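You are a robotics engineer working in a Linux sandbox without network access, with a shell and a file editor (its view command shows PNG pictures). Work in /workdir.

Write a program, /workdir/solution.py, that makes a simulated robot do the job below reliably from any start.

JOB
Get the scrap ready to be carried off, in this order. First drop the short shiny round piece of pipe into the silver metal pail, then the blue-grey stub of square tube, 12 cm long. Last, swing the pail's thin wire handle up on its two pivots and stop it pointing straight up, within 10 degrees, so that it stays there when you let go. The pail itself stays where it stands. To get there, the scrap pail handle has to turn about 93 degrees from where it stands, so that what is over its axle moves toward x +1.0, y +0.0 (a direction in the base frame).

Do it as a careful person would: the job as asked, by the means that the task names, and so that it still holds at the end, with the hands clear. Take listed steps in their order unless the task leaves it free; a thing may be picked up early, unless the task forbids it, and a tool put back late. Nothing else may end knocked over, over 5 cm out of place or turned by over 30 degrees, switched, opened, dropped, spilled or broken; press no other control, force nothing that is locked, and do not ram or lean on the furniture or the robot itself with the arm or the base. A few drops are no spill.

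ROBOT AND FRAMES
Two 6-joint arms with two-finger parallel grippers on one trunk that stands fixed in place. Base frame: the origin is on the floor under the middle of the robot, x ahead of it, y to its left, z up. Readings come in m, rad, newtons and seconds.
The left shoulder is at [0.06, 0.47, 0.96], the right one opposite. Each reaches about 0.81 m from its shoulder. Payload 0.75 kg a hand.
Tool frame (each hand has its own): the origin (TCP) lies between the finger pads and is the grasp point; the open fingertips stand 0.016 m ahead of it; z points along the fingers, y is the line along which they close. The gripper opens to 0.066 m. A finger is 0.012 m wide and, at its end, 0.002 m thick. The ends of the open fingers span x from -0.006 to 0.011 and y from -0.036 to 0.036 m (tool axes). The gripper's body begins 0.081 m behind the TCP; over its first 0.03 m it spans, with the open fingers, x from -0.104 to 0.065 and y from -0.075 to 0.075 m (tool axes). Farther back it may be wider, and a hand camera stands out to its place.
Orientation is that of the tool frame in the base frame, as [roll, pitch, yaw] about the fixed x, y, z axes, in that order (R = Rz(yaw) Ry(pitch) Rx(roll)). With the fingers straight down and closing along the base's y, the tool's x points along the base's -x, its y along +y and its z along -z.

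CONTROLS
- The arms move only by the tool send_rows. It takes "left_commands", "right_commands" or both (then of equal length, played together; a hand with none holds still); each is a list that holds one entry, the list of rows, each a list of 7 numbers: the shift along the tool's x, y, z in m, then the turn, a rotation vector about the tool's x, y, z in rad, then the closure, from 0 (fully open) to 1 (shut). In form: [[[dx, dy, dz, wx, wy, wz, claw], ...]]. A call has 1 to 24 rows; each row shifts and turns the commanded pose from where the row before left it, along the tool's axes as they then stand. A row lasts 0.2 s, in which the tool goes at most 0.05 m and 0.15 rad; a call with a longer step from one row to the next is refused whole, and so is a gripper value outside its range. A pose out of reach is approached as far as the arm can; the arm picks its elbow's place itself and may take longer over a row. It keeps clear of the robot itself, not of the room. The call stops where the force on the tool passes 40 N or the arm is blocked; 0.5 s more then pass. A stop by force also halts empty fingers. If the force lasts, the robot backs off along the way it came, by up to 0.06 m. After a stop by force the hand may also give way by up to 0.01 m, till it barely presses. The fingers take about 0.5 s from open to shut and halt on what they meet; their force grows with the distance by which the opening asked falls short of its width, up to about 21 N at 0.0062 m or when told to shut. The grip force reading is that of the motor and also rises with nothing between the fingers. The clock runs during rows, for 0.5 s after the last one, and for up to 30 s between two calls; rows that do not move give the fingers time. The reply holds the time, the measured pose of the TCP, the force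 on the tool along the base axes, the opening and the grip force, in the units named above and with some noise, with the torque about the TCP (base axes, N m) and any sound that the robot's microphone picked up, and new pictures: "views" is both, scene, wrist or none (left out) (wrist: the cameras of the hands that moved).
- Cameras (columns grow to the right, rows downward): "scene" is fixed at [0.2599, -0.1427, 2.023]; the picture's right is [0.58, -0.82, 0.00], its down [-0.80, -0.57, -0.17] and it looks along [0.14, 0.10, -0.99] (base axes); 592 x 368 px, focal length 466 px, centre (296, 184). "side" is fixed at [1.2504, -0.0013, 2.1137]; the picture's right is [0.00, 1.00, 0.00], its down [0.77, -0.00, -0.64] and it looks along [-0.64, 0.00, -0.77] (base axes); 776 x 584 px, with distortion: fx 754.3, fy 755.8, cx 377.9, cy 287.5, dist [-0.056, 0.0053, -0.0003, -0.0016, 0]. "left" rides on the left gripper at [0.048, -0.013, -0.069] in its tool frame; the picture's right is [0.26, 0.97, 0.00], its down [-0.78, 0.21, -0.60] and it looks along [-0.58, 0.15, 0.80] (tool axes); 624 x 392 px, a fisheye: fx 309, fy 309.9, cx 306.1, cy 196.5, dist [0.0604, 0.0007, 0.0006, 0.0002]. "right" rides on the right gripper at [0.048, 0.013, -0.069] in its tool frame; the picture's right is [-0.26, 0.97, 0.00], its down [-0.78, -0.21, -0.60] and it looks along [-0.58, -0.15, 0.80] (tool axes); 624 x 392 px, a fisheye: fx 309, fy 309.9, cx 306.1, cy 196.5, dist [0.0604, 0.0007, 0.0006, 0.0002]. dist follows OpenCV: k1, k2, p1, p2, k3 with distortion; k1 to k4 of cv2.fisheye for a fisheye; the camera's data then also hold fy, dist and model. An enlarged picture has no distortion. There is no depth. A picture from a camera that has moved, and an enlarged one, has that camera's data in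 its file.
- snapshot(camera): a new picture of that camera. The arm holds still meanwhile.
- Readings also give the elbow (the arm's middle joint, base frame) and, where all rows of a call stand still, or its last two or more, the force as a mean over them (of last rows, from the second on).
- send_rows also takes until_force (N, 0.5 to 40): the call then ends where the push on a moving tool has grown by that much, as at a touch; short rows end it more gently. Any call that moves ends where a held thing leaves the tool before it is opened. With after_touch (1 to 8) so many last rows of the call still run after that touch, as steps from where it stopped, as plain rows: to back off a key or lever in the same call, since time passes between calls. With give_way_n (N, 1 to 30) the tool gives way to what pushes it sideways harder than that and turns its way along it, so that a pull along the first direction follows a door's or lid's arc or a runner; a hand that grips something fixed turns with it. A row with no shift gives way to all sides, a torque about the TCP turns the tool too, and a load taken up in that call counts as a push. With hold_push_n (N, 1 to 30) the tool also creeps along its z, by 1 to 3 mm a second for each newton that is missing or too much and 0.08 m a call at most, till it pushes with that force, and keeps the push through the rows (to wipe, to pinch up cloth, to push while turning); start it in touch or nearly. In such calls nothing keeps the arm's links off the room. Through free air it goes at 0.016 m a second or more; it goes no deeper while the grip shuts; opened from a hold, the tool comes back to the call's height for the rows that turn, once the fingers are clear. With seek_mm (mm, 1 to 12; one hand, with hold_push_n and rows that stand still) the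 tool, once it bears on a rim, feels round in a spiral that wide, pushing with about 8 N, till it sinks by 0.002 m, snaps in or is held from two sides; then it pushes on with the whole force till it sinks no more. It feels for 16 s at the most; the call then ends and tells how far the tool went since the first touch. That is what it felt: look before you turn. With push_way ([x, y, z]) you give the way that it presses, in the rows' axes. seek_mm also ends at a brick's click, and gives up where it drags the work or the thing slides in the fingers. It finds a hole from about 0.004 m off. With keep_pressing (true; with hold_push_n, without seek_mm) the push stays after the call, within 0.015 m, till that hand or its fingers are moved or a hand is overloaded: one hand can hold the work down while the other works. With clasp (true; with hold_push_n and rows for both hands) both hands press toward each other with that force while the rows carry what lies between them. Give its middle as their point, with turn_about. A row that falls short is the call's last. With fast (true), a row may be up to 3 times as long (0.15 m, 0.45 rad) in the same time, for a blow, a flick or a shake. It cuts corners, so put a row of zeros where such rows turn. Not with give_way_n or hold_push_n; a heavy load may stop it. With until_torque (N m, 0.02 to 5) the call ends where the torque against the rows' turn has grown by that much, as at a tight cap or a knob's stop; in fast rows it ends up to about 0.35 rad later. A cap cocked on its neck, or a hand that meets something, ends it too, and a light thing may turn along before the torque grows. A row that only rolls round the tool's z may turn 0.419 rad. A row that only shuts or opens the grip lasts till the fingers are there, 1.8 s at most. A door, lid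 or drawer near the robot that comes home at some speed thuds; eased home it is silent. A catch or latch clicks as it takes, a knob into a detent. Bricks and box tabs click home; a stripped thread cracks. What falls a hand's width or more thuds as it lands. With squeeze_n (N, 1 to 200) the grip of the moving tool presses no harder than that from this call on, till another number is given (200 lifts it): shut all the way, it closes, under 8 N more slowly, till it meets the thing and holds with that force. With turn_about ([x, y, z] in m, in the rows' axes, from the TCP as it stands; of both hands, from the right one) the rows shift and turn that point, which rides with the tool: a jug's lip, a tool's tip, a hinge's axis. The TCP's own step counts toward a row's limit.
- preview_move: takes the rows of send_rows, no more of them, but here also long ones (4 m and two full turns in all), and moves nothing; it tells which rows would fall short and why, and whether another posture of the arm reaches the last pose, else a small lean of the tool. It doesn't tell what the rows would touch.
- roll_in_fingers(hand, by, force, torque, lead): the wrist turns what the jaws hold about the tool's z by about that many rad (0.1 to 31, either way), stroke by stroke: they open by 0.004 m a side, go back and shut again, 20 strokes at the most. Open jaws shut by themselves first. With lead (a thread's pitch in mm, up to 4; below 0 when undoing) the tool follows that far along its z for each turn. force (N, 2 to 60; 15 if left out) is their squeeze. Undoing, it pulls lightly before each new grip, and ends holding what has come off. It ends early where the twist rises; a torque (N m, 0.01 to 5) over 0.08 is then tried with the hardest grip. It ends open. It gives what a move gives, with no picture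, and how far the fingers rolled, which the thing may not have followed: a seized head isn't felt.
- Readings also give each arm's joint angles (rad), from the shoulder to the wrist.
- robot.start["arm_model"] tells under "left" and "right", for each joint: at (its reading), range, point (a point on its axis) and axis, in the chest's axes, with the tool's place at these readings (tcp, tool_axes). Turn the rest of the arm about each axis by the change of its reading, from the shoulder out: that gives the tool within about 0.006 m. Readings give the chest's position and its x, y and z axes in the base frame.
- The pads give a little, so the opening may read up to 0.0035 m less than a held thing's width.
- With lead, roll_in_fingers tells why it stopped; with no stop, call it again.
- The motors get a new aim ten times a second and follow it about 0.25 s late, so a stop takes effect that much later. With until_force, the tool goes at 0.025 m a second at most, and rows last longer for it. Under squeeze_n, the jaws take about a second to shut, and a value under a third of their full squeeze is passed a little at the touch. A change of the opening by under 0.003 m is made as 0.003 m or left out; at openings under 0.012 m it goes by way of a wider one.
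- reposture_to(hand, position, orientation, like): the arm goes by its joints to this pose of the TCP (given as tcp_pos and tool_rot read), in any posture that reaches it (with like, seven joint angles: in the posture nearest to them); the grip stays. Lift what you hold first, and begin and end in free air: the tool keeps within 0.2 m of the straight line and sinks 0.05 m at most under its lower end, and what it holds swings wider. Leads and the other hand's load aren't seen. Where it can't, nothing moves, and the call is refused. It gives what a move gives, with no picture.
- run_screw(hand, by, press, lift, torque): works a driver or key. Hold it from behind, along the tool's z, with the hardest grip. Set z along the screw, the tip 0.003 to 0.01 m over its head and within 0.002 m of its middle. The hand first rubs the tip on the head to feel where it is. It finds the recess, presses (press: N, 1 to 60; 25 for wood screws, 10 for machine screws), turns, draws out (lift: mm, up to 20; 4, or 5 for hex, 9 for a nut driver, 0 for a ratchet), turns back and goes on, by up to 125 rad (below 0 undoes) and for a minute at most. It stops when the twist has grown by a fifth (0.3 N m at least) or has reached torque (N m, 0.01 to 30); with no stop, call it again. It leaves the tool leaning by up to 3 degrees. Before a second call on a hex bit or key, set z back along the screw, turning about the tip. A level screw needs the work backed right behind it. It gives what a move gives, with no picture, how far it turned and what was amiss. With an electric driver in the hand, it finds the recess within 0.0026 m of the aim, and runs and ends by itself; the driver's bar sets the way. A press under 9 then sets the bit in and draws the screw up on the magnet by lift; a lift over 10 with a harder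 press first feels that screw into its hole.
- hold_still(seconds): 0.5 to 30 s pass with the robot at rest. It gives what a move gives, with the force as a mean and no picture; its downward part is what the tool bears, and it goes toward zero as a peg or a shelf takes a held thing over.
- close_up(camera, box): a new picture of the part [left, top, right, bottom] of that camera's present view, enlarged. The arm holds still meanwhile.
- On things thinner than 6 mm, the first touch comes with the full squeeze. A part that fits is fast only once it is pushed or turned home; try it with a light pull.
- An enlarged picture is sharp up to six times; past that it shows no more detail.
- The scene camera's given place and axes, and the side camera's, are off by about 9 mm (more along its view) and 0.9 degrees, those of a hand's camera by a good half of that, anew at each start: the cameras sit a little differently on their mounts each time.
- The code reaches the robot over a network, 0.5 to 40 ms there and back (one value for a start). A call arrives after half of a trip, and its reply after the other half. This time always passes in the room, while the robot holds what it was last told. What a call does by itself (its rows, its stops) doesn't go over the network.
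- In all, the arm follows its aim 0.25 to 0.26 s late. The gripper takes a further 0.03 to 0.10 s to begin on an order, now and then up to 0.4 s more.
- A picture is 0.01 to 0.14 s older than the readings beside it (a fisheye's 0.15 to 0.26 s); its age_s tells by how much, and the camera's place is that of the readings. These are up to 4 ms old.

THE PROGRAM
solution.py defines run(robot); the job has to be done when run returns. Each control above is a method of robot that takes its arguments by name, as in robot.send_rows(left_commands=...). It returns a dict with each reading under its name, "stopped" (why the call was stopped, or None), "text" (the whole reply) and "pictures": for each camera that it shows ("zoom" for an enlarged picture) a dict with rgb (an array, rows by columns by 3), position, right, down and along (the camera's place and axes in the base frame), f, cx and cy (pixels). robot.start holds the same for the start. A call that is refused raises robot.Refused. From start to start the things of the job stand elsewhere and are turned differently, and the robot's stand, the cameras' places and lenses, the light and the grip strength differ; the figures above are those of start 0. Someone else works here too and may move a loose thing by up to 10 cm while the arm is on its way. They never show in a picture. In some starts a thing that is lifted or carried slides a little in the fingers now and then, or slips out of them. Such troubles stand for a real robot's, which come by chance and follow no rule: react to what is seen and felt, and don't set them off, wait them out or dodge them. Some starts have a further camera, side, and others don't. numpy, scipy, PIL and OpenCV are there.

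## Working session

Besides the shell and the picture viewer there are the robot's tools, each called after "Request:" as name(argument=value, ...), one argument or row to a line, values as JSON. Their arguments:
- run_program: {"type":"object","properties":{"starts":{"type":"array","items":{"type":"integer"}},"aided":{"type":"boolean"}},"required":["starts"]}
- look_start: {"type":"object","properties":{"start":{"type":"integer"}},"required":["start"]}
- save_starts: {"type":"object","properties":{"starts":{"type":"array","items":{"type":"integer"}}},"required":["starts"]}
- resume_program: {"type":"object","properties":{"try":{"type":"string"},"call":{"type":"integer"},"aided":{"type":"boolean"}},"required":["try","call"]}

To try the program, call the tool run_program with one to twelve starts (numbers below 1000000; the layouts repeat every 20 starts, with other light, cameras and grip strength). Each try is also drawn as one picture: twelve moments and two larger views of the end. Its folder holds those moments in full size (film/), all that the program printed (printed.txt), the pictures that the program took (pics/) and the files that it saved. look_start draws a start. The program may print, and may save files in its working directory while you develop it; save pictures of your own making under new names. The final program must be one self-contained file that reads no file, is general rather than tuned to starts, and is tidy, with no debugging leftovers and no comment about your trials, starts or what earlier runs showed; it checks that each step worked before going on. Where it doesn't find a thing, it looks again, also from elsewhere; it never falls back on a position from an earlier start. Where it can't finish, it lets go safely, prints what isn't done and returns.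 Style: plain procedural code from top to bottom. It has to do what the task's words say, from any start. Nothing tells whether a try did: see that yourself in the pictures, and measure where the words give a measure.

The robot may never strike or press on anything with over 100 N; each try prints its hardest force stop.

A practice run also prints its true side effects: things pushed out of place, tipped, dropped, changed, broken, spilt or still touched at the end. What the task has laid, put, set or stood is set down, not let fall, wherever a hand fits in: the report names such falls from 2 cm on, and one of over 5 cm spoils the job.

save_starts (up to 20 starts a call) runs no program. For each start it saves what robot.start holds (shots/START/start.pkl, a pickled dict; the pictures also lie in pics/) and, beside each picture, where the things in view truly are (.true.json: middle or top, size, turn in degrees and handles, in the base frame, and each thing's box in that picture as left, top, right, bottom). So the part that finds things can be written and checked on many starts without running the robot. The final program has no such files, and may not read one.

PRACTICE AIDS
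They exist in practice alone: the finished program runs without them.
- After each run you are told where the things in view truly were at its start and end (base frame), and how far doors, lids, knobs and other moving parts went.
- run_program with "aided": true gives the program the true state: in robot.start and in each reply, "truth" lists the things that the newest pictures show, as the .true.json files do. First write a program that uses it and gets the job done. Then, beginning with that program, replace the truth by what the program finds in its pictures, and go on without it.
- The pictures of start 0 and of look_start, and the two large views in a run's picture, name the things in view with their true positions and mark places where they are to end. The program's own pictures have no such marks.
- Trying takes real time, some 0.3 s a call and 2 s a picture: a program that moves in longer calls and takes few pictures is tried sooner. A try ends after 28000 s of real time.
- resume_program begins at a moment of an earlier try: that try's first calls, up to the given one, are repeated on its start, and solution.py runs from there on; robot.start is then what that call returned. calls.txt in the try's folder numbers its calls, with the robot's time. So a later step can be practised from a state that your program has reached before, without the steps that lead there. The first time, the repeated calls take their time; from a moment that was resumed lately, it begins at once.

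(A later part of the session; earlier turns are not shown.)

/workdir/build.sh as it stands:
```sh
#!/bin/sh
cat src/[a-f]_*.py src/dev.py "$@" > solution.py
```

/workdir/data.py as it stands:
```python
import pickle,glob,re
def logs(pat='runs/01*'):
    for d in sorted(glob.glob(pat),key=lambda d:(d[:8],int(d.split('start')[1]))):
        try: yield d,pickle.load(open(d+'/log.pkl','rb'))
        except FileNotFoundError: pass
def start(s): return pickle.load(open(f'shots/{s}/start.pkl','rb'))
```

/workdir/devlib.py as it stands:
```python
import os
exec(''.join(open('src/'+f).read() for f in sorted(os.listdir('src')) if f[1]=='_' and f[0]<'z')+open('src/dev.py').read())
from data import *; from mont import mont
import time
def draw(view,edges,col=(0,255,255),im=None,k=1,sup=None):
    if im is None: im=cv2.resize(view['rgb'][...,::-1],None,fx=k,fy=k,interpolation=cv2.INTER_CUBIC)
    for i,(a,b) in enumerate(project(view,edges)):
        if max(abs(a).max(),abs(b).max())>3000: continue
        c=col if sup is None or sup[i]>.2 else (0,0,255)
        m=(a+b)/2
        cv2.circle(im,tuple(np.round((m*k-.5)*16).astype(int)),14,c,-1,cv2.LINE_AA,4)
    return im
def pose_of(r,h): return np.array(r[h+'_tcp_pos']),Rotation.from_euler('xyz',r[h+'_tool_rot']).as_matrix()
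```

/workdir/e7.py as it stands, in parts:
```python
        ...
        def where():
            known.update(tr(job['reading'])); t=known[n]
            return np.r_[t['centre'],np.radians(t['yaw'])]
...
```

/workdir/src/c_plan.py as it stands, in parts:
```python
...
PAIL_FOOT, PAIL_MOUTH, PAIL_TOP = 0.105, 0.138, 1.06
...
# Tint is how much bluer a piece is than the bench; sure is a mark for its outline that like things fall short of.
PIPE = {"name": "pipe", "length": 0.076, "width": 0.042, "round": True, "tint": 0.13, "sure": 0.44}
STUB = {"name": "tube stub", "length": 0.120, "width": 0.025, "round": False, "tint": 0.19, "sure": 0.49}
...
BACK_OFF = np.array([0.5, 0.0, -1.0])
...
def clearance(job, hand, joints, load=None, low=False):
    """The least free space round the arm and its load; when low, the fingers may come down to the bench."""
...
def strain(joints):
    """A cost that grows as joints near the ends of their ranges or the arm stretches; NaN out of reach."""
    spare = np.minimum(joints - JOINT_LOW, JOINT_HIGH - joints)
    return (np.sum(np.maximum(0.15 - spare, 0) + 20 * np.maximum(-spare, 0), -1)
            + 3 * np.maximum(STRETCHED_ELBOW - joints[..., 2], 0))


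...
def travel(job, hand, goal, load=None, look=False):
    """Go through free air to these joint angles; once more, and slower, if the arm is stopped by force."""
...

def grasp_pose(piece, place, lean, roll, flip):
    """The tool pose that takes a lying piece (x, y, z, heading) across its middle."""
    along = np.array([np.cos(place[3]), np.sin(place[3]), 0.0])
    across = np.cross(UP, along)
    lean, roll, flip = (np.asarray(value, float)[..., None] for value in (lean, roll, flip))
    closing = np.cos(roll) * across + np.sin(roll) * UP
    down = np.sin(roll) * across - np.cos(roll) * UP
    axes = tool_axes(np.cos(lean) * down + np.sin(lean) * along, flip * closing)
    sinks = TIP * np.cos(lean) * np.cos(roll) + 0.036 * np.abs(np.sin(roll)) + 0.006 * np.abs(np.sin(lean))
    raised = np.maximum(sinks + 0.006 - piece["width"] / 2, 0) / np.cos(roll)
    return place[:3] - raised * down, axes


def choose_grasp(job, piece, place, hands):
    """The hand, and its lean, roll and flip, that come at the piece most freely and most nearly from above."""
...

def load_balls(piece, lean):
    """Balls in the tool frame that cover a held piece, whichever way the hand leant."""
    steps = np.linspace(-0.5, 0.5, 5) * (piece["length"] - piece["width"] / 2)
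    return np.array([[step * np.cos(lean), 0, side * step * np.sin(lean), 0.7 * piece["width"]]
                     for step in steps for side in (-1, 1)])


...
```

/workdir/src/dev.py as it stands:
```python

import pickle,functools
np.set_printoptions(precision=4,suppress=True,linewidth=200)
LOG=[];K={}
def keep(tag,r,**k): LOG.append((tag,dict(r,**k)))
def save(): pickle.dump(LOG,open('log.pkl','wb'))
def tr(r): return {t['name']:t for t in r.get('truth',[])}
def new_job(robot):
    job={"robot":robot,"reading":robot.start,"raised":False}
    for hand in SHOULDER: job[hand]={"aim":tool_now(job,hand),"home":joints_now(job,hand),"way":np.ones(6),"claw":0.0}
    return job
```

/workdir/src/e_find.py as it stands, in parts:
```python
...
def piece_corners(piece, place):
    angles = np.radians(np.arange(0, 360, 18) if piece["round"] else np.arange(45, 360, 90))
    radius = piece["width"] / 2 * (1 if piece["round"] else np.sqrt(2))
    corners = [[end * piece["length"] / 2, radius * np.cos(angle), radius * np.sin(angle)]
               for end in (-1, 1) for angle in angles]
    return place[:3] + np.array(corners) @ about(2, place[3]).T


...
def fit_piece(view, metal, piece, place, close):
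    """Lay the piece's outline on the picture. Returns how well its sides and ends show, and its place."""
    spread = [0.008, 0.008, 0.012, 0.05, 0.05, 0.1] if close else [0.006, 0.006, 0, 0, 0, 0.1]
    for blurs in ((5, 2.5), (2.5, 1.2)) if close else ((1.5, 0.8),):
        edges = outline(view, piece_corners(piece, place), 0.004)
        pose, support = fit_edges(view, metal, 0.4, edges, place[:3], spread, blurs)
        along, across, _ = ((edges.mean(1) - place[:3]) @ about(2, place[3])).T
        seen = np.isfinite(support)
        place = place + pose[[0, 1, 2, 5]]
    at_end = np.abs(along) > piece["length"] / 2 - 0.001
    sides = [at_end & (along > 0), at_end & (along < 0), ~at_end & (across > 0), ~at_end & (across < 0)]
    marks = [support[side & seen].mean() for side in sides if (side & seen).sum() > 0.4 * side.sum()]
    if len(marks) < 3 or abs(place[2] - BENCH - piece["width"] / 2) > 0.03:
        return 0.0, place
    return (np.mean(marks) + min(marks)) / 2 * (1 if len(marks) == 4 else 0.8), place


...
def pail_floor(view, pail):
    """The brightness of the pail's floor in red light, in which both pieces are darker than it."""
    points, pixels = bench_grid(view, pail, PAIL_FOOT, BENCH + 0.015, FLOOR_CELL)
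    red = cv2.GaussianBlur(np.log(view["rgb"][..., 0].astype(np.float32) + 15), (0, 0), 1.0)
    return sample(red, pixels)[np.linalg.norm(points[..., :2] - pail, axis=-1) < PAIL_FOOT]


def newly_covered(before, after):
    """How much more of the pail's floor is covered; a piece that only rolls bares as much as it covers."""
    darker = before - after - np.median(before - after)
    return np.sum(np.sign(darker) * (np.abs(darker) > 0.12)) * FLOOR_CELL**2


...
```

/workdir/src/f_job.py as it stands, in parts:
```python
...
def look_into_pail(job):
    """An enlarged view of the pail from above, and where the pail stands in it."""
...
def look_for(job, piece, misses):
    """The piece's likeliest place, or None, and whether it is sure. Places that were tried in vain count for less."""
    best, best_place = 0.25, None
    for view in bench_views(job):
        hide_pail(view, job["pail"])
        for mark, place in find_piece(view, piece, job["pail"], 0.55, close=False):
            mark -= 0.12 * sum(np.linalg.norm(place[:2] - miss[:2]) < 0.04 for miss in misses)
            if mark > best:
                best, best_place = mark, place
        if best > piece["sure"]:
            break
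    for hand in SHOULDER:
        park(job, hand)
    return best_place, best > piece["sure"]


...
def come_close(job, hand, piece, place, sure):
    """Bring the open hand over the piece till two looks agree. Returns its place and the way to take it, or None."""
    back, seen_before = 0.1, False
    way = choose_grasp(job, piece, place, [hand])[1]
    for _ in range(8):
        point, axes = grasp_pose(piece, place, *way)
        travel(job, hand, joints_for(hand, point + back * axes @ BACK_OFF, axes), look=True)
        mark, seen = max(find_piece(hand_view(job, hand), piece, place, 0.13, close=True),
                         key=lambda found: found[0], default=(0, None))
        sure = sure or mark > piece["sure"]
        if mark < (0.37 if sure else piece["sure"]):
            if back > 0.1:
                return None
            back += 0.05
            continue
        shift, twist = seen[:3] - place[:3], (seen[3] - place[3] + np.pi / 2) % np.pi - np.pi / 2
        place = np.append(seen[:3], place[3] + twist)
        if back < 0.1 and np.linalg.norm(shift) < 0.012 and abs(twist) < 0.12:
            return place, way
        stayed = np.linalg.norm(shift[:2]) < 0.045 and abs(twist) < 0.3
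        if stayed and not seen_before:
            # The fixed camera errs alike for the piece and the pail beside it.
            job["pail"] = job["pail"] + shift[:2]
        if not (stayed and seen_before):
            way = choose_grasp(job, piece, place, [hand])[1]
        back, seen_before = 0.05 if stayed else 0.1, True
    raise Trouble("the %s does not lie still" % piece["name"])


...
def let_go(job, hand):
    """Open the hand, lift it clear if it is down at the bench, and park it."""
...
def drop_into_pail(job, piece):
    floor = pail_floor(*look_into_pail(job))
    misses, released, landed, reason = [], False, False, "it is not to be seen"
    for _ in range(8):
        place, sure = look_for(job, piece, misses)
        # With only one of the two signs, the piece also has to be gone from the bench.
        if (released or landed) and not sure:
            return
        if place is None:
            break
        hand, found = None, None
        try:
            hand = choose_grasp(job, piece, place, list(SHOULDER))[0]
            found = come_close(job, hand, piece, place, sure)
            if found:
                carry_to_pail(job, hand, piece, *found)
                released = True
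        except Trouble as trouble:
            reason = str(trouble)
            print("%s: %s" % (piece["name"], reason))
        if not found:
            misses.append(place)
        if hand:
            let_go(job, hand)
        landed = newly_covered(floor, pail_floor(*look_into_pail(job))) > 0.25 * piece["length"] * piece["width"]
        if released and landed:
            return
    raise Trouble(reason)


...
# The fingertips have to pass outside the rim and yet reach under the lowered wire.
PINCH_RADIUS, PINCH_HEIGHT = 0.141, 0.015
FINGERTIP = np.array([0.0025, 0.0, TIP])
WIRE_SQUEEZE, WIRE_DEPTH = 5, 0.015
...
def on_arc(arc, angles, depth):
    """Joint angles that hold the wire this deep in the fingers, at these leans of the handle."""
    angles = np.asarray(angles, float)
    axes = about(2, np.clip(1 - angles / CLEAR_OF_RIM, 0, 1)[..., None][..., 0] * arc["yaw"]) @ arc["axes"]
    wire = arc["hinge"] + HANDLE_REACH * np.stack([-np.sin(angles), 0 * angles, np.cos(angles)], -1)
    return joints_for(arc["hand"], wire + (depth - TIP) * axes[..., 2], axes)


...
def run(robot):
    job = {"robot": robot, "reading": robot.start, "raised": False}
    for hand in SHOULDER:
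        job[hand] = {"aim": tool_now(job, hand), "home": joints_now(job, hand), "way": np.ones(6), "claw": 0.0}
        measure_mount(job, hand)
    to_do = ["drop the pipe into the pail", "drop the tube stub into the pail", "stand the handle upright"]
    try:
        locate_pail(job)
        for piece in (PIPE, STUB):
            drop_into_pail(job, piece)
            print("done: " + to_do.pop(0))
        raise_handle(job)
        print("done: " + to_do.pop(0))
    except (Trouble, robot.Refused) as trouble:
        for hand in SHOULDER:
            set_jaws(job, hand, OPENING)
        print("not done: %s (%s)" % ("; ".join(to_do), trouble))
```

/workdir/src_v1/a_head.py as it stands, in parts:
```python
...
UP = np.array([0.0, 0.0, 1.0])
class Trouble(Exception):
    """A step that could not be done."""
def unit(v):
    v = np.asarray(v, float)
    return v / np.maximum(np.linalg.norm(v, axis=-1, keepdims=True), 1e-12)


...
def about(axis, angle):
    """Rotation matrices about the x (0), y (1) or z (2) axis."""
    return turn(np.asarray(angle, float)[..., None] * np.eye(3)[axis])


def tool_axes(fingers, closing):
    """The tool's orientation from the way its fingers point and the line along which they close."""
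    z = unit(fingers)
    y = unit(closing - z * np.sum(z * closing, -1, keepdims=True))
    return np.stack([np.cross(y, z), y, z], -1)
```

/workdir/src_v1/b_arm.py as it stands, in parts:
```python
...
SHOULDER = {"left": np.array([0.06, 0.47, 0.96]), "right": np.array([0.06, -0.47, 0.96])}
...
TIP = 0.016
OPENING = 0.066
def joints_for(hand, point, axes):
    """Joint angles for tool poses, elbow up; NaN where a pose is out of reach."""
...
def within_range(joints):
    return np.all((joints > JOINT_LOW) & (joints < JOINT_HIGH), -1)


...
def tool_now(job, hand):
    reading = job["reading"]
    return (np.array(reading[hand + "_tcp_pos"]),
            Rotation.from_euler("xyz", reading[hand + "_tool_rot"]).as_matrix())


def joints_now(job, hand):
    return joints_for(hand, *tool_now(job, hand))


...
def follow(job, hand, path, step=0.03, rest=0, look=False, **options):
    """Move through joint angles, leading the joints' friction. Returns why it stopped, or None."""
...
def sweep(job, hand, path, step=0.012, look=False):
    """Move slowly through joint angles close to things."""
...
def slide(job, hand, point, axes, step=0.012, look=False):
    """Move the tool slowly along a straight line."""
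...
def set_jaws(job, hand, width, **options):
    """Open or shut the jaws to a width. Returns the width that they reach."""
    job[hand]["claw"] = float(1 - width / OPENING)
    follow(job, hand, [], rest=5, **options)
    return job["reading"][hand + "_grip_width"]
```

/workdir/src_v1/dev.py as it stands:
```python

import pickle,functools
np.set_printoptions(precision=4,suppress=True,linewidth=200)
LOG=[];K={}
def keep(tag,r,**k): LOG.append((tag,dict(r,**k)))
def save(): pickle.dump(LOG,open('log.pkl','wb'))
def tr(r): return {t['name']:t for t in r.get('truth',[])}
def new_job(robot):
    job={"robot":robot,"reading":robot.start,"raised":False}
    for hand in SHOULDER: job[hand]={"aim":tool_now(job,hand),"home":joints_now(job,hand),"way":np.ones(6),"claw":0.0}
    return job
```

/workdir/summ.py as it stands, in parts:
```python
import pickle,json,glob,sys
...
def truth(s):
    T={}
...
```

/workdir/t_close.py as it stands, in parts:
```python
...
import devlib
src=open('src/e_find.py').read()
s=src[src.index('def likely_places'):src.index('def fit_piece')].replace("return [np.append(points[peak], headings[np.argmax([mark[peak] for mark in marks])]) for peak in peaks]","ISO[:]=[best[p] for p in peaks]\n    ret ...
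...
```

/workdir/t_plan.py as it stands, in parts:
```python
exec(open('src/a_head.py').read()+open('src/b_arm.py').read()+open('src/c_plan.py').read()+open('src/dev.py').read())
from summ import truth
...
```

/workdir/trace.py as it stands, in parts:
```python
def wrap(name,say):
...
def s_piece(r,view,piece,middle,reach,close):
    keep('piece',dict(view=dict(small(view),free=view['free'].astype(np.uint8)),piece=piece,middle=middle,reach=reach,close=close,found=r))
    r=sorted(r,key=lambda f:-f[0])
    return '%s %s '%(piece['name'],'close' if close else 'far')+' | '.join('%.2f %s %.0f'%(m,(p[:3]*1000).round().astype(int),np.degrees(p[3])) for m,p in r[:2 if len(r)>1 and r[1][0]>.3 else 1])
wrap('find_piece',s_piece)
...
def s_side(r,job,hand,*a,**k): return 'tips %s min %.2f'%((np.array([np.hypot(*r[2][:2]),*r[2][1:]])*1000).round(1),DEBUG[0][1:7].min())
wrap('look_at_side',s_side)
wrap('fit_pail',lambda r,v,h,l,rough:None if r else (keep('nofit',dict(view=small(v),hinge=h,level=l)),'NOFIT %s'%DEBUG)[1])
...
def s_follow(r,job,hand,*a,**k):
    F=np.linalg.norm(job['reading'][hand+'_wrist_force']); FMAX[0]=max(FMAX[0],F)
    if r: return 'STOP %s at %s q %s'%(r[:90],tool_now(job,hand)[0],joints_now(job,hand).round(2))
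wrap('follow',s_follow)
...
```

```bash
cd /workdir && cat > t_mc.py <<'EOF'
from devlib import *
from summ import truth
import sys
rng=np.random.default_rng(1); N=int(sys.argv[1])
res={'pipe':[],'tube stub':[]}
t0=time.time()
for s in range(20):
    job=new_job(type('R',(),{'start':start(s)})); T=truth(s); job['pail']=np.array(T['scrap pail']['centre'][:2])
    for piece,n in((PIPE,'pipe offcut'),(STUB,'marked tube stub')):
        for k in range(N):
            a,r=rng.uniform(0,7),rng.uniform(.04,.1)
            place=np.r_[T[n]['centre'],np.radians(T[n]['yaw'])]+[r*np.cos(a),r*np.sin(a),0,rng.uniform(-.7,.7)]
            c=piece_corners(piece,place); line=np.linspace(c[:len(c)//2].mean(0),c[len(c)//2:].mean(0),9)
            if np.linalg.norm(line[:,:2]-job['pail'],axis=1).min()<PAIL_FOOT+piece['width']/2+.008 or place[0]<job['pail'][0]-.22: continue
            off=place[:2]-job['pail']; tang=abs((np.degrees(place[3]-np.arctan2(off[1],off[0]))+90)%180-90)
            try:
                h,w=choose_grasp(job,piece,place,['left','right'])
                p,A=grasp_pose(piece,place,*w); gap=clearance(job,h,joints_for(h,p,A),low=True)
            except Trouble: gap=-1; w=None
            res[piece['name']].append((gap,np.linalg.norm(off),tang,s,place,w))
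pickle.dump(res,open('mc.pkl','wb'))
for k,R in res.items():
    g=np.array([r[0] for r in R]); print(k,len(g),'none %.1f%%  <10mm %.1f%%  <20mm %.1f%%'%(100*np.mean(g<0),100*np.mean(g<.01),100*np.mean(g<.02)))
    print('  none:',' '.join('%d/%d'%(r[1]*1000,r[2]) for r in sorted(R,key=lambda r:-r[1]) if r[0]<0)[:500])
print(time.time()-t0)
EOF
python3 t_mc.py 25
```

```text
pipe 427 none 2.3%  <10mm 5.2%  <20mm 7.5%
  none: 167/78 167/78 167/84 163/66 163/80 158/65 158/76 155/62 146/74 145/88
tube stub 479 none 0.0%  <10mm 0.0%  <20mm 3.5%
  none: 
1.9548814296722412
```

```bash
cd /workdir && cat > ed.py <<'EOF'
def sub(f,a,b):
    s=open(f).read(); assert s.count(a)==1,(f,a,s.count(a)); open(f,'w').write(s.replace(a,b))
def between(f,a,b,new):
    s=open(f).read(); i=s.index(a); j=s.index(b,i); open(f,'w').write(s[:i]+new+s[j:])
EOF
python3 - <<'EOF'
from ed import *
between('src/c_plan.py','def grasp_pose','def load_balls','''def grasp_pose(piece, place, lean, roll, skew, flip):
    """The tool pose that takes a lying piece (x, y, z, heading) across its middle."""
    along = about(2, place[3] + skew)[..., 0]
    across = np.cross(UP, along)
    lean, roll, flip = (np.asarray(value, float)[..., None] for value in (lean, roll, flip))
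    closing = np.cos(roll) * across + np.sin(roll) * UP
    down = np.sin(roll) * across - np.cos(roll) * UP
    axes = tool_axes(np.cos(lean) * down + np.sin(lean) * along, flip * closing)
    sinks = TIP * np.cos(lean) * np.cos(roll) + 0.036 * np.abs(np.sin(roll)) + 0.006 * np.abs(np.sin(lean))
    raised = np.maximum(sinks + 0.006 - piece["width"] / 2, 0) / np.cos(roll)
    return place[:3] - raised * down, axes


def choose_grasp(job, piece, place, hands):
    """The hand, and its lean, roll, skew and flip, that come at the piece most freely and most nearly from above.

    The hand comes askew only where it needs the room: the piece then turns into line as the fingers close."""
    ways = np.array(np.meshgrid(np.radians(np.arange(-50, 51, 5)), np.radians([-14, -7, 0, 7, 14]),
                                np.radians([-24, -12, 0, 12, 24]), [-1, 1])).reshape(4, -1).T
    point, axes = grasp_pose(piece, place, *ways.T)
    back = axes @ BACK_OFF
    line = point[:, None] + np.array([0, 0.03, 0.06, 0.1])[:, None] * back[:, None]
    grazing = np.maximum(np.arccos(unit(back)[:, 2]) - 0.6, 0)
    awkward = (ways[:, 0]**2 + 4 * ways[:, 1]**2 + 3 * np.abs(ways[:, 2]) + 3 * grazing**2
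               + (0 if piece["round"] else 5 * np.abs(ways[:, 1])))
    costs = []
    for hand in hands:
        joints = joints_for(hand, line, axes[:, None])
        gap = clearance(job, hand, np.nan_to_num(joints), low=True).min(1)
        cost = (awkward + 30 * np.maximum(0.045 - gap, 0) + 150 * np.maximum(0.018 - gap, 0) + strain(joints).max(1)
                + 0.03 * np.abs(joints[:, 0, 5] - joints_now(job, hand)[5]) + np.linalg.norm(place[:3] - SHOULDER[hand]))
        costs.append(np.where(within_range(joints).all(1) & (gap > 0.002), cost, np.inf))
    if np.isinf(costs).all():
        raise Trouble("no hand can get at the " + piece["name"])
    hand, way = np.unravel_index(np.argmin(costs), np.shape(costs))
    return hands[hand], ways[way]


''')
sub('src/c_plan.py','"sure": 0.44','"sure": 0.38')
sub('src/f_job.py','(0.37 if sure','(0.33 if sure')
sub('src/f_job.py','job["pail"], 0.55, close=False','job["pail"], 0.7, close=False')
sub('src/f_job.py','''    floor = pail_floor(*look_into_pail(job))
    misses''','''    view, pail = look_into_pail(job)
    floor = pail_floor(view, pail)
    misses''')
sub('src/f_job.py','''        landed = newly_covered(floor, pail_floor(*look_into_pail(job))) > 0.25 * piece["length"] * piece["width"]
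''','''        view, now = look_into_pail(job)
        covered = newly_covered(floor, pail_floor(view, pail if np.linalg.norm(now - pail) < 0.012 else now))
        landed = covered > 0.25 * piece["length"] * piece["width"]
''')
sub('src/f_job.py','''    for _ in range(8):
        place, sure = look_for''','''    for _ in range(15):
        place, sure = look_for''')
sub('src/f_job.py','''        if place is None:
            break
        hand, found''','''        if place is None or len(misses) > 4:
            break
        hand, found''')
EOF
python3 t_mc.py 25; python3 - <<'EOF'
import pickle,numpy as np
for k,R in pickle.load(open('/workdir/mc.pkl','rb')).items():
    W=np.degrees([r[5][:3] for r in R if r[5] is not None]); print(k,'roll used',np.mean(W[:,1]!=0).round(3),'skew used',np.mean(W[:,2]!=0).round(3))
    print('  ',' '.join('%d/%d:%d%s'%(r[1]*1000,r[2],r[0]*1000,np.degrees(r[5][:3]).round().astype(int).tolist()) for r in R if r[5] is not None and r[5][2])[:700])
EOF
```

```text
pipe 427 none 0.5%  <10mm 0.7%  <20mm 6.1%
  none: 146/74 145/88
tube stub 479 none 0.0%  <10mm 0.0%  <20mm 3.1%
  none: 
22.55561089515686
pipe roll used 0.494 skew used 0.059
   167/84:13[35, 14, 24] 168/70:16[35, 14, 12] 167/78:15[30, 14, 24] 193/75:35[30, 14, 12] 175/86:19[30, 14, 24] 178/88:19[30, 14, 24] 179/82:20[30, 14, 12] 163/80:10[30, 14, 24] 163/66:18[30, 14, 24] 158/76:8[-30, 14, -24] 185/88:19[25, -14, -12] 175/83:18[35, -7, -24] 171/28:33[-35, -14, 12] 167/78:16[-35, -14, 24] 186/65:32[-25, -14, 12] 172/79:19[35, 7, 24] 164/71:16[30, 14, 24] 158/65:14[-40, 0, -24] 178/83:18[-30, -14, 12] 173/73:20[-40, 14, -12] 185/4:25[-35, 14, -12] 161/55:16[30, 14, 12] 171/68:18[35, 7, 12] 155/62:13[40, 0, 24] 163/62:20[30, 14, 24]
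tube stub roll used 0.004 skew used 0.006
   202/3:37[-30, 0, 12] 189/69:25[-35, 0, -12] 207/8:37[-30, 0, 12]
```

```bash
cd /workdir && python3 - <<'EOF'
from ed import *
sub('trace.py',"""    return '%s %s '%(piece['name']""","""    if not close and (not r or r[0][0]<piece['sure']): return
    return '%s %s '%(piece['name']""")
sub('trace.py',"for m,p in r[:2 if len(r)>1 and r[1][0]>.3 else 1])","for m,p in r[:1])")
sub('trace.py',"return 'STOP %s at %s q %s'%(r[:90],tool_now(job,hand)[0],joints_now(job,hand).round(2))","return 'STOP %s at %s'%(r[17:75],tool_now(job,hand)[0].round(3))")
EOF
cat > e11.py <<'EOF'
_cg=choose_grasp
def choose_grasp(job,piece,place,hands):
    hand,way=_cg(job,piece,place,hands); best=None
    for sk in(-.42,.42):
        for ro in(-.244,.244):
            w=np.array([way[0],ro,sk,way[3]]); p,A=grasp_pose(piece,place,*w)
            q=joints_for(hand,p+np.array([0,.05,.1])[:,None]*(A@BACK_OFF),A)
            if within_range(q).all():
                g=clearance(job,hand,q,low=True).min()-strain(q).max()
                if best is None or g>best[0]: best=g,w
    return hand,best[1] if best else way
wrap('carry_to_pail',lambda r,job,hand,piece,place,way:'way %s'%np.degrees(way[:3]).round())
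_rh=raise_handle
def raise_handle(job):
    global PINCH_RADIUS
    k=int(round(job['pail'][0]/.05)+round(job['pail'][1]/.05))%2
    PINCH_RADIUS=[.136,.147][k]; print('   radius',PINCH_RADIUS); _rh(job)
EOF
./build.sh trace.py e11.py; python3 -c "import solution"
```

```text
(no output)
```

Request:
run_program(
  starts=[27,28,29,30],
)

```text
start 27: the program ran to its end; ended at 118 s after 55 calls; force stops 0; side effects: none; picture: runs/018_start27/film.png
truly, at the start (base frame, m): pipe offcut middle [0.398, 0.178, 0.821], turned 167.0 degrees; scrap pail middle [0.57, -0.05, 0.93], turned -90.0 degrees; marked tube stub middle [0.43, -0.29, 0.812], turned -90.0 degrees; scrap pail handle middle [0.477, -0.05, 1.035], turned to 93.0 degrees (shut 93.0, open -93.0); lid middle [0.5, 0.57, 0.919], turned -90.0 degrees; paint brush middle [0.37, 0.55, 0.808], turned -88.0 degrees; primer tin middle [0.5, 0.57, 0.858], turned -90.0 degrees; rag middle [0.492, 0.356, 0.804], its own corners [[0.367, 0.447, 0.802], [0.403, 0.231, 0.804], [0.618, 0.269, 0.803], [0.584, 0.479, 0.803]], 100% lying open
truly, at the end (base frame, m): pipe offcut middle [0.511, -0.086, 0.825], turned 129.0 degrees; scrap pail middle [0.571, -0.048, 0.93], turned -91.0 degrees; marked tube stub middle [0.604, -0.03, 0.816], turned -143.0 degrees; scrap pail handle middle [0.571, -0.048, 1.133], turned to -0.3 degrees (shut 93.0, open -93.0); lid middle [0.5, 0.57, 0.919], turned -90.0 degrees; paint brush middle [0.37, 0.55, 0.808], turned -88.0 degrees; primer tin middle [0.5, 0.57, 0.858], turned -90.0 degrees; rag middle [0.492, 0.356, 0.804], its own corners [[0.367, 0.447, 0.802], [0.403, 0.231, 0.804], [0.618, 0.269, 0.803], [0.584, 0.479, 0.803]],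 100% lying open
truly, parts that move: scrap pail handle turns from 93 (shut) to -93 (open) degrees: 93 at the start, -0.3 to 93 on the way, -0.3 at the end
    pipe far 0.47 [387 182 821] -11
    pipe close 0.51 [395 178 823] -12
    pipe close 0.50 [398 186 819] 170
    left shut 0.0413 t 14 F [-9.0, 5.2, 2.8]
    way [  0. -14.  24.]
    floor 3108 mm2
done: drop the pipe into the pail
    tube stub far 0.59 [ 417 -283  812] 90
    tube stub close 0.58 [ 433 -288  812] 91
    tube stub close 0.56 [ 431 -286  812] 91
    right shut 0.0243 t 43 F [-7.7, -3.4, 3.6]
    way [  0. -14.  24.]
    floor 3984 mm2
done: drop the tube stub into the pail
   radius 0.136
    tips [241.1 -23.   13. ] min 0.47
    tips [187.4  -0.9  13.2] min 0.59
    tips [159.2  -0.2  13.6] min 0.57
    tips [136.3   0.4  14.4] min 0.59
    right shut 0.0111 t 80 F [-3.5, -8.3, 1.1]
    tips [158.3  -3.   12.3] min 0.61
    tips [138.   -0.3  14. ] min 0.60
    right shut 0.0038 t 93 F [-3.7, -9.7, 2.5]
    yaw 25
    right shut 0.0019 t 102 F [-5.7, -15.0, 0.8]
    angle -0.6 0.80
    angle -1.0 0.89
done: stand the handle upright
    Fmax 29

start 28: the program ran to its end; ended at 139 s after 65 calls; force stops 0; side effects: none; picture: runs/018_start28/film.png
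truly, at the start (base frame, m): pipe offcut middle [0.455, 0.22, 0.821], turned -17.0 degrees; scrap pail middle [0.47, 0.0, 0.93], turned -90.0 degrees; marked tube stub middle [0.33, -0.24, 0.812], turned -90.0 degrees; scrap pail handle middle [0.377, 0.0, 1.035], turned to 93.0 degrees (shut 93.0, open -93.0); lid middle [0.4, 0.62, 0.919], turned -90.0 degrees; primer tin middle [0.4, 0.62, 0.858], turned -90.0 degrees; rag middle [0.392, 0.406, 0.804], its own corners [[0.267, 0.497, 0.802], [0.303, 0.281, 0.804], [0.518, 0.319, 0.803], [0.484, 0.529, 0.803]], 100% lying open; paint brush middle [0.27, 0.6, 0.808], turned -88.0 degrees; wire brush middle [0.56, 0.6, 0.82], turned -87.0 degrees
truly, at the end (base frame, m): pipe offcut middle [0.525, -0.025, 0.825], turned -63.0 degrees; scrap pail middle [0.471, 0.0, 0.93], turned -91.0 degrees; marked tube stub middle [0.481, 0.032, 0.816], turned 70.0 degrees; scrap pail handle middle [0.473, 0.0, 1.133], turned to -1.2 degrees (shut 93.0, open -93.0); lid middle [0.4, 0.62, 0.919], turned -90.0 degrees; primer tin middle [0.4, 0.62, 0.858], turned -90.0 degrees; paint brush middle [0.27, 0.6, 0.808], turned -88.0 degrees; rag middle [0.392, 0.406, 0.804], its own corners [[0.267, 0.497, 0.802], [0.303, 0.281, 0.804], [0.518, 0.319, 0.803], [0.484, 0.529, 0.803]], 100% lying open; wire brush middle [0.56, 0.6, 0.82], turned -87.0 degrees
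truly, parts that move: scrap pail handle turns from 93 (shut) to -93 (open) degrees: 93 at the start, -1.2 to 93 on the way, -1.2 at the end
    pipe far 0.58 [451 205 821] 162
    pipe close 0.58 [454 219 819] -15
    pipe close 0.57 [456 220 820] -15
    left shut 0.0414 t 11 F [-3.3, 1.5, 4.7]
    way [-10.  14. -24.]
    floor 3996 mm2
done: drop the pipe into the pail
    tube stub far 0.58 [ 324 -252  812] 90
    tube stub close 0.60 [ 327 -257  797] 94
    tube stub close 0.58 [ 361 -189  791] 94
    tube stub close 0.61 [ 374 -161  799] 96
    tube stub close 0.60 [ 377 -159  804] 96
    right shut 0.0243 t 52 F [-8.5, -3.9, 3.2]
    way [ 25. -14.  24.]
    floor 5224 mm2
done: drop the tube stub into the pail
   radius 0.147
    tips [255.  -16.   -0.8] min 0.54
    tips [186.9  -3.5  18.8] min 0.64
    tips [159.9  -1.4  14.9] min 0.63
    tips [147.7  -1.9  14.8] min 0.63
    right shut 0.0000 t 91 F [-2.3, -6.8, 1.4]
    tips [159.    0.8  11.8] min 0.63
    tips [146.   -2.5  17.5] min 0.63
    right shut 0.0003 t 103 F [0.1, 4.2, -5.6]
    tips [159.7  -1.2  11.1] min 0.63
    tips [143.2  -1.5  14.5] min 0.63
    right shut 0.0039 t 116 F [-0.4, -8.5, 1.7]
    yaw 15
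    right shut 0.0024 t 123 F [1.8, 7.6, 0.2]
    angle -2.2 0.69
    angle -2.2 0.75
done: stand the handle upright
    Fmax 26

start 29: the program ran to its end; ended at 133 s after 62 calls; force stops 0; side effects: none; picture: runs/018_start29/film.png
truly, at the start (base frame, m): pipe offcut middle [0.522, 0.267, 0.821], turned 40.0 degrees; scrap pail middle [0.52, 0.05, 0.93], turned -90.0 degrees; marked tube stub middle [0.38, -0.19, 0.812], turned -90.0 degrees; scrap pail handle middle [0.427, 0.05, 1.035], turned to 93.0 degrees (shut 93.0, open -93.0); lid middle [0.45, 0.67, 0.919], turned -90.0 degrees; rag middle [0.442, 0.456, 0.804], its own corners [[0.317, 0.547, 0.802], [0.353, 0.331, 0.804], [0.568, 0.369, 0.803], [0.534, 0.579, 0.803]], 100% lying open; paint brush middle [0.32, 0.65, 0.808], turned -88.0 degrees; primer tin middle [0.45, 0.67, 0.858], turned -90.0 degrees
truly, at the end (base frame, m): pipe offcut middle [0.543, 0.005, 0.825], turned 120.0 degrees; scrap pail middle [0.521, 0.049, 0.93], turned -90.0 degrees; marked tube stub middle [0.535, 0.075, 0.816], turned -174.0 degrees; scrap pail handle middle [0.521, 0.049, 1.133], turned to 0.5 degrees (shut 93.0, open -93.0); lid middle [0.45, 0.67, 0.919], turned -90.0 degrees; rag middle [0.442, 0.456, 0.804], its own corners [[0.317, 0.547, 0.802], [0.353, 0.331, 0.804], [0.568, 0.369, 0.803], [0.534, 0.579, 0.803]], 100% lying open; paint brush middle [0.32, 0.65, 0.808], turned -88.0 degrees; primer tin middle [0.45, 0.67, 0.858], turned -90.0 degrees
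truly, parts that move: scrap pail handle turns from 93 (shut) to -93 (open) degrees: 93 at the start, 0.5 to 93 on the way, 0.5 at the end
    pipe far 0.45 [523 258 821] 41
    pipe close 0.58 [517 272 818] 39
    pipe close 0.51 [516 267 818] 39
    left shut 0.0413 t 15 F [0.1, 0.6, 7.0]
    way [-15. -14.  24.]
    floor 3688 mm2
done: drop the pipe into the pail
    tube stub far 0.60 [ 383 -200  812] 90
    tube stub close 0.59 [ 381 -182  815] 86
    tube stub close 0.61 [ 379 -186  813] 86
    right shut 0.0259 t 46 F [-3.6, -5.5, 4.5]
    way [  0. -14.  24.]
    floor 4028 mm2
done: drop the tube stub into the pail
   radius 0.147
    tips [237.9  -2.6   2.3] min 0.51
    tips [185.6   3.4  16.8] min 0.54
    tips [157.9  -0.9  15.8] min 0.55
    tips [147.7   1.6  17.1] min 0.52
    left shut 0.0000 t 84 F [-1.8, 4.9, 0.3]
    tips [158.1  -0.6  13.7] min 0.56
    tips [146.6   2.3  15.4] min 0.55
    left shut 0.0000 t 97 F [-4.3, 8.5, 0.8]
    tips [161.    2.3  14. ] min 0.55
    tips [142.8   1.5  14.2] min 0.54
    left shut 0.0038 t 109 F [-2.3, 8.4, 0.9]
    yaw -10
    left shut 0.0019 t 118 F [-1.7, 9.1, 1.7]
    angle -0.2 0.67
    angle 1.0 0.75
done: stand the handle upright
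    Fmax 27

start 30: the program ran to its end; ended at 179 s after 82 calls; force stops 0; side effects: none; picture: runs/018_start30/film.png
truly, at the start (base frame, m): pipe offcut middle [0.398, 0.237, 0.821], turned -24.0 degrees; scrap pail middle [0.47, 0.0, 0.93], turned -90.0 degrees; marked tube stub middle [0.33, -0.24, 0.812], turned -90.0 degrees; scrap pail handle middle [0.377, 0.0, 1.035], turned to 93.0 degrees (shut 93.0, open -93.0); lid middle [0.4, 0.62, 0.919], turned -90.0 degrees; primer tin middle [0.4, 0.62, 0.858], turned -90.0 degrees; rag middle [0.392, 0.406, 0.804], its own corners [[0.267, 0.497, 0.802], [0.303, 0.281, 0.804], [0.518, 0.319, 0.803], [0.484, 0.529, 0.803]], 100% lying open; paint brush middle [0.27, 0.6, 0.808], turned -88.0 degrees; wire brush middle [0.56, 0.6, 0.82], turned -87.0 degrees
truly, at the end (base frame, m): pipe offcut middle [0.503, -0.045, 0.825], turned -50.0 degrees; scrap pail middle [0.463, -0.002, 0.93], turned -86.0 degrees; marked tube stub middle [0.47, 0.027, 0.816], turned -115.0 degrees; scrap pail handle middle [0.46, -0.002, 1.133], turned to 1.3 degrees (shut 93.0, open -93.0); lid middle [0.4, 0.62, 0.919], turned -90.0 degrees; primer tin middle [0.4, 0.62, 0.858], turned -90.0 degrees; paint brush middle [0.27, 0.6, 0.808], turned -88.0 degrees; rag middle [0.392, 0.406, 0.804], its own corners [[0.267, 0.497, 0.802], [0.303, 0.281, 0.804], [0.518, 0.319, 0.803], [0.484, 0.529, 0.803]], 100% lying open; wire brush middle [0.56, 0.6, 0.82], turned -87.0 degrees
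truly, parts that move: scrap pail handle turns from 93 (shut) to -93 (open) degrees: 93 at the start, -3.5 to 93 on the way, 1.3 at the end
    pipe far 0.56 [390 230 821] 156
    pipe close 0.59 [402 234 821] 155
    pipe close 0.55 [400 234 821] -25
    left shut 0.0414 t 11 F [-7.1, 3.8, 2.3]
    way [-5. 14. 24.]
    floor 3536 mm2
done: drop the pipe into the pail
    tube stub far 0.56 [ 329 -232  812] 91
    tube stub close 0.58 [ 329 -230  816] 89
    tube stub close 0.57 [ 329 -232  813] 89
    right shut 0.0247 t 43 F [-9.7, -8.0, 1.3]
    way [  5. -14.  24.]
    floor 3668 mm2
done: drop the tube stub into the pail
   radius 0.147
    tips [258.   12.5  19.8] min 0.54
    tips [184.6  -0.9  11.3] min 0.55
    tips [159.8  -1.8  14.6] min 0.57
    tips [147.3  -0.3  12. ] min 0.59
    right shut 0.0008 t 82 F [-1.0, -7.2, 1.0]
    tips [159.7  -1.2  13.6] min 0.57
    tips [144.   -1.   14.1] min 0.54
    right shut 0.0042 t 94 F [-2.5, -13.7, 1.0]
    STOP (right hand): the held thing left the tool; the commanded  at [ 0.314 -0.005  1.08 ]
handle: the right arm stopped: stopped in row 6 (right hand): the held thing left the tool; the commanded pose is now the measured one
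    angle None 0.22
    tips [274.1   8.9  27.9] min 0.54
    tips [183.3  -2.9  17.8] min 0.55
    tips [161.   -2.3  19.3] min 0.57
    tips [148.5  -2.2  20.8] min 0.54
    right shut 0.0008 t 129 F [-1.8, -8.0, -0.1]
    tips [159.6  -1.2  20.6] min 0.54
    tips [145.1  -0.4  20.1] min 0.53
    right shut 0.0000 t 141 F [-1.9, -7.4, 1.5]
    tips [159.9  -0.9  15.9] min 0.56
    tips [143.7  -2.2  17.7] min 0.54
    right shut 0.0042 t 154 F [-1.2, -8.0, 0.6]
    yaw 10
    right shut 0.0023 t 162 F [-2.0, -13.0, 0.1]
    angle -5.4 0.77
    angle -0.6 0.53
    angle -1.0 0.62
done: stand the handle upright
    Fmax 28
```

```bash
cd /workdir && python3 - <<'EOF'
from ed import *
sub('src/e_find.py','piece["width"] / 2) > 0.03:','piece["width"] / 2) > 0.04:')
sub('src/f_job.py','PINCH_RADIUS, PINCH_HEIGHT = 0.141, 0.015','PINCH_RADIUS, PINCH_HEIGHT = 0.1405, 0.015')
sub('src/f_job.py','[..., None][..., 0] * arc["yaw"]',' * arc["yaw"]')
sub('src/f_job.py','''        for hand in SHOULDER:
            set_jaws(job, hand, OPENING)
        print("not done: %s (%s)" % ("; ".join(to_do), trouble))
''','''        print("not done: %s (%s)" % ("; ".join(to_do), trouble))
        for hand in SHOULDER:
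            try:
                let_go(job, hand)
            except (Trouble, robot.Refused) as hitch:
                print("the %s hand is not parked (%s)" % (hand, hitch))
''')
EOF
cat > e12.py <<'EOF'
_carry=carry_to_pail; MOVED=set(); RNG=[None]
def carry_to_pail(job,hand,piece,place,way):
    if piece['name'] in MOVED: return _carry(job,hand,piece,place,way)
    MOVED.add(piece['name']); rng=RNG[0]; load=load_balls(piece,way[0])
    point,axes=grasp_pose(piece,place,*way); slide(job,hand,point,axes); set_jaws(job,hand,0)
    slide(job,hand,point+.06*UP,axes,step=.025)
    for k in range(300):
        if piece['round']: to=np.r_[job['pail']+[rng.uniform(-.14,0),rng.uniform(.29,.38)],place[2]+.005,place[3]+rng.uniform(-1,1)]
        elif EDGE[0]: to=np.r_[job['pail']+[-.218,rng.uniform(-.3,-.15)],place[2]+.003,place[3]+rng.uniform(-.2,.2)]
        else:
            a=rng.uniform(-2.6,-1.6); to=np.r_[job['pail']+rng.uniform(.15,.2)*np.array([np.cos(a),np.sin(a)]),place[2]+.003,place[3]+rng.uniform(-1.5,1.5)]
        p,A=grasp_pose(piece,to,*way); q=joints_for(hand,p+np.array([0,.06])[:,None]*UP,A)
        if within_range(q).all() and .004<clearance(job,hand,q,load,low=True).min()<(1 if piece['round'] or EDGE[0] else .012): break
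    travel(job,hand,q[1],load); slide(job,hand,p,A)
    print('   PUT AT',to.round(3),k)
    raise Trouble('test move')
_cr=choose_release; ONCE=[]
def choose_release(job,hand,load):
    if hand=='right' and not ONCE: ONCE.append(1); raise Trouble('test put back')
    return _cr(job,hand,load)
_su=swing_upright; FIRST=[]
def swing_upright(job,arc,angle):
    if FIRST: return _su(job,arc,angle)
    FIRST.append(1); hand=arc['hand']; off=RNG[0].choice([-.25,.25,.5]); print('   LEAVE AT',np.degrees(off))
    set_jaws(job,hand,0,squeeze_n=WIRE_SQUEEZE); follow(job,hand,[],rest=3); job['raised']=True
    sweep(job,hand,on_arc(arc,np.linspace(angle,off,15)[1:],WIRE_DEPTH),step=.015)
_run2=run; EDGE=[0]
def run(robot):
    RNG[0]=np.random.default_rng(int(robot.start['pictures']['scene']['rgb'].sum())); EDGE[0]=RNG[0].integers(2); _run2(robot)
EOF
sed -i "s/^wrap('look_at_side',s_side)/wrap('pinch_lowered_wire',lambda r,*a:'pinched at %.1f'%(1000*np.hypot(*r[:2])))/" trace.py
./build.sh trace.py e12.py; python3 -c "import solution"
```

```text
(no output)
```

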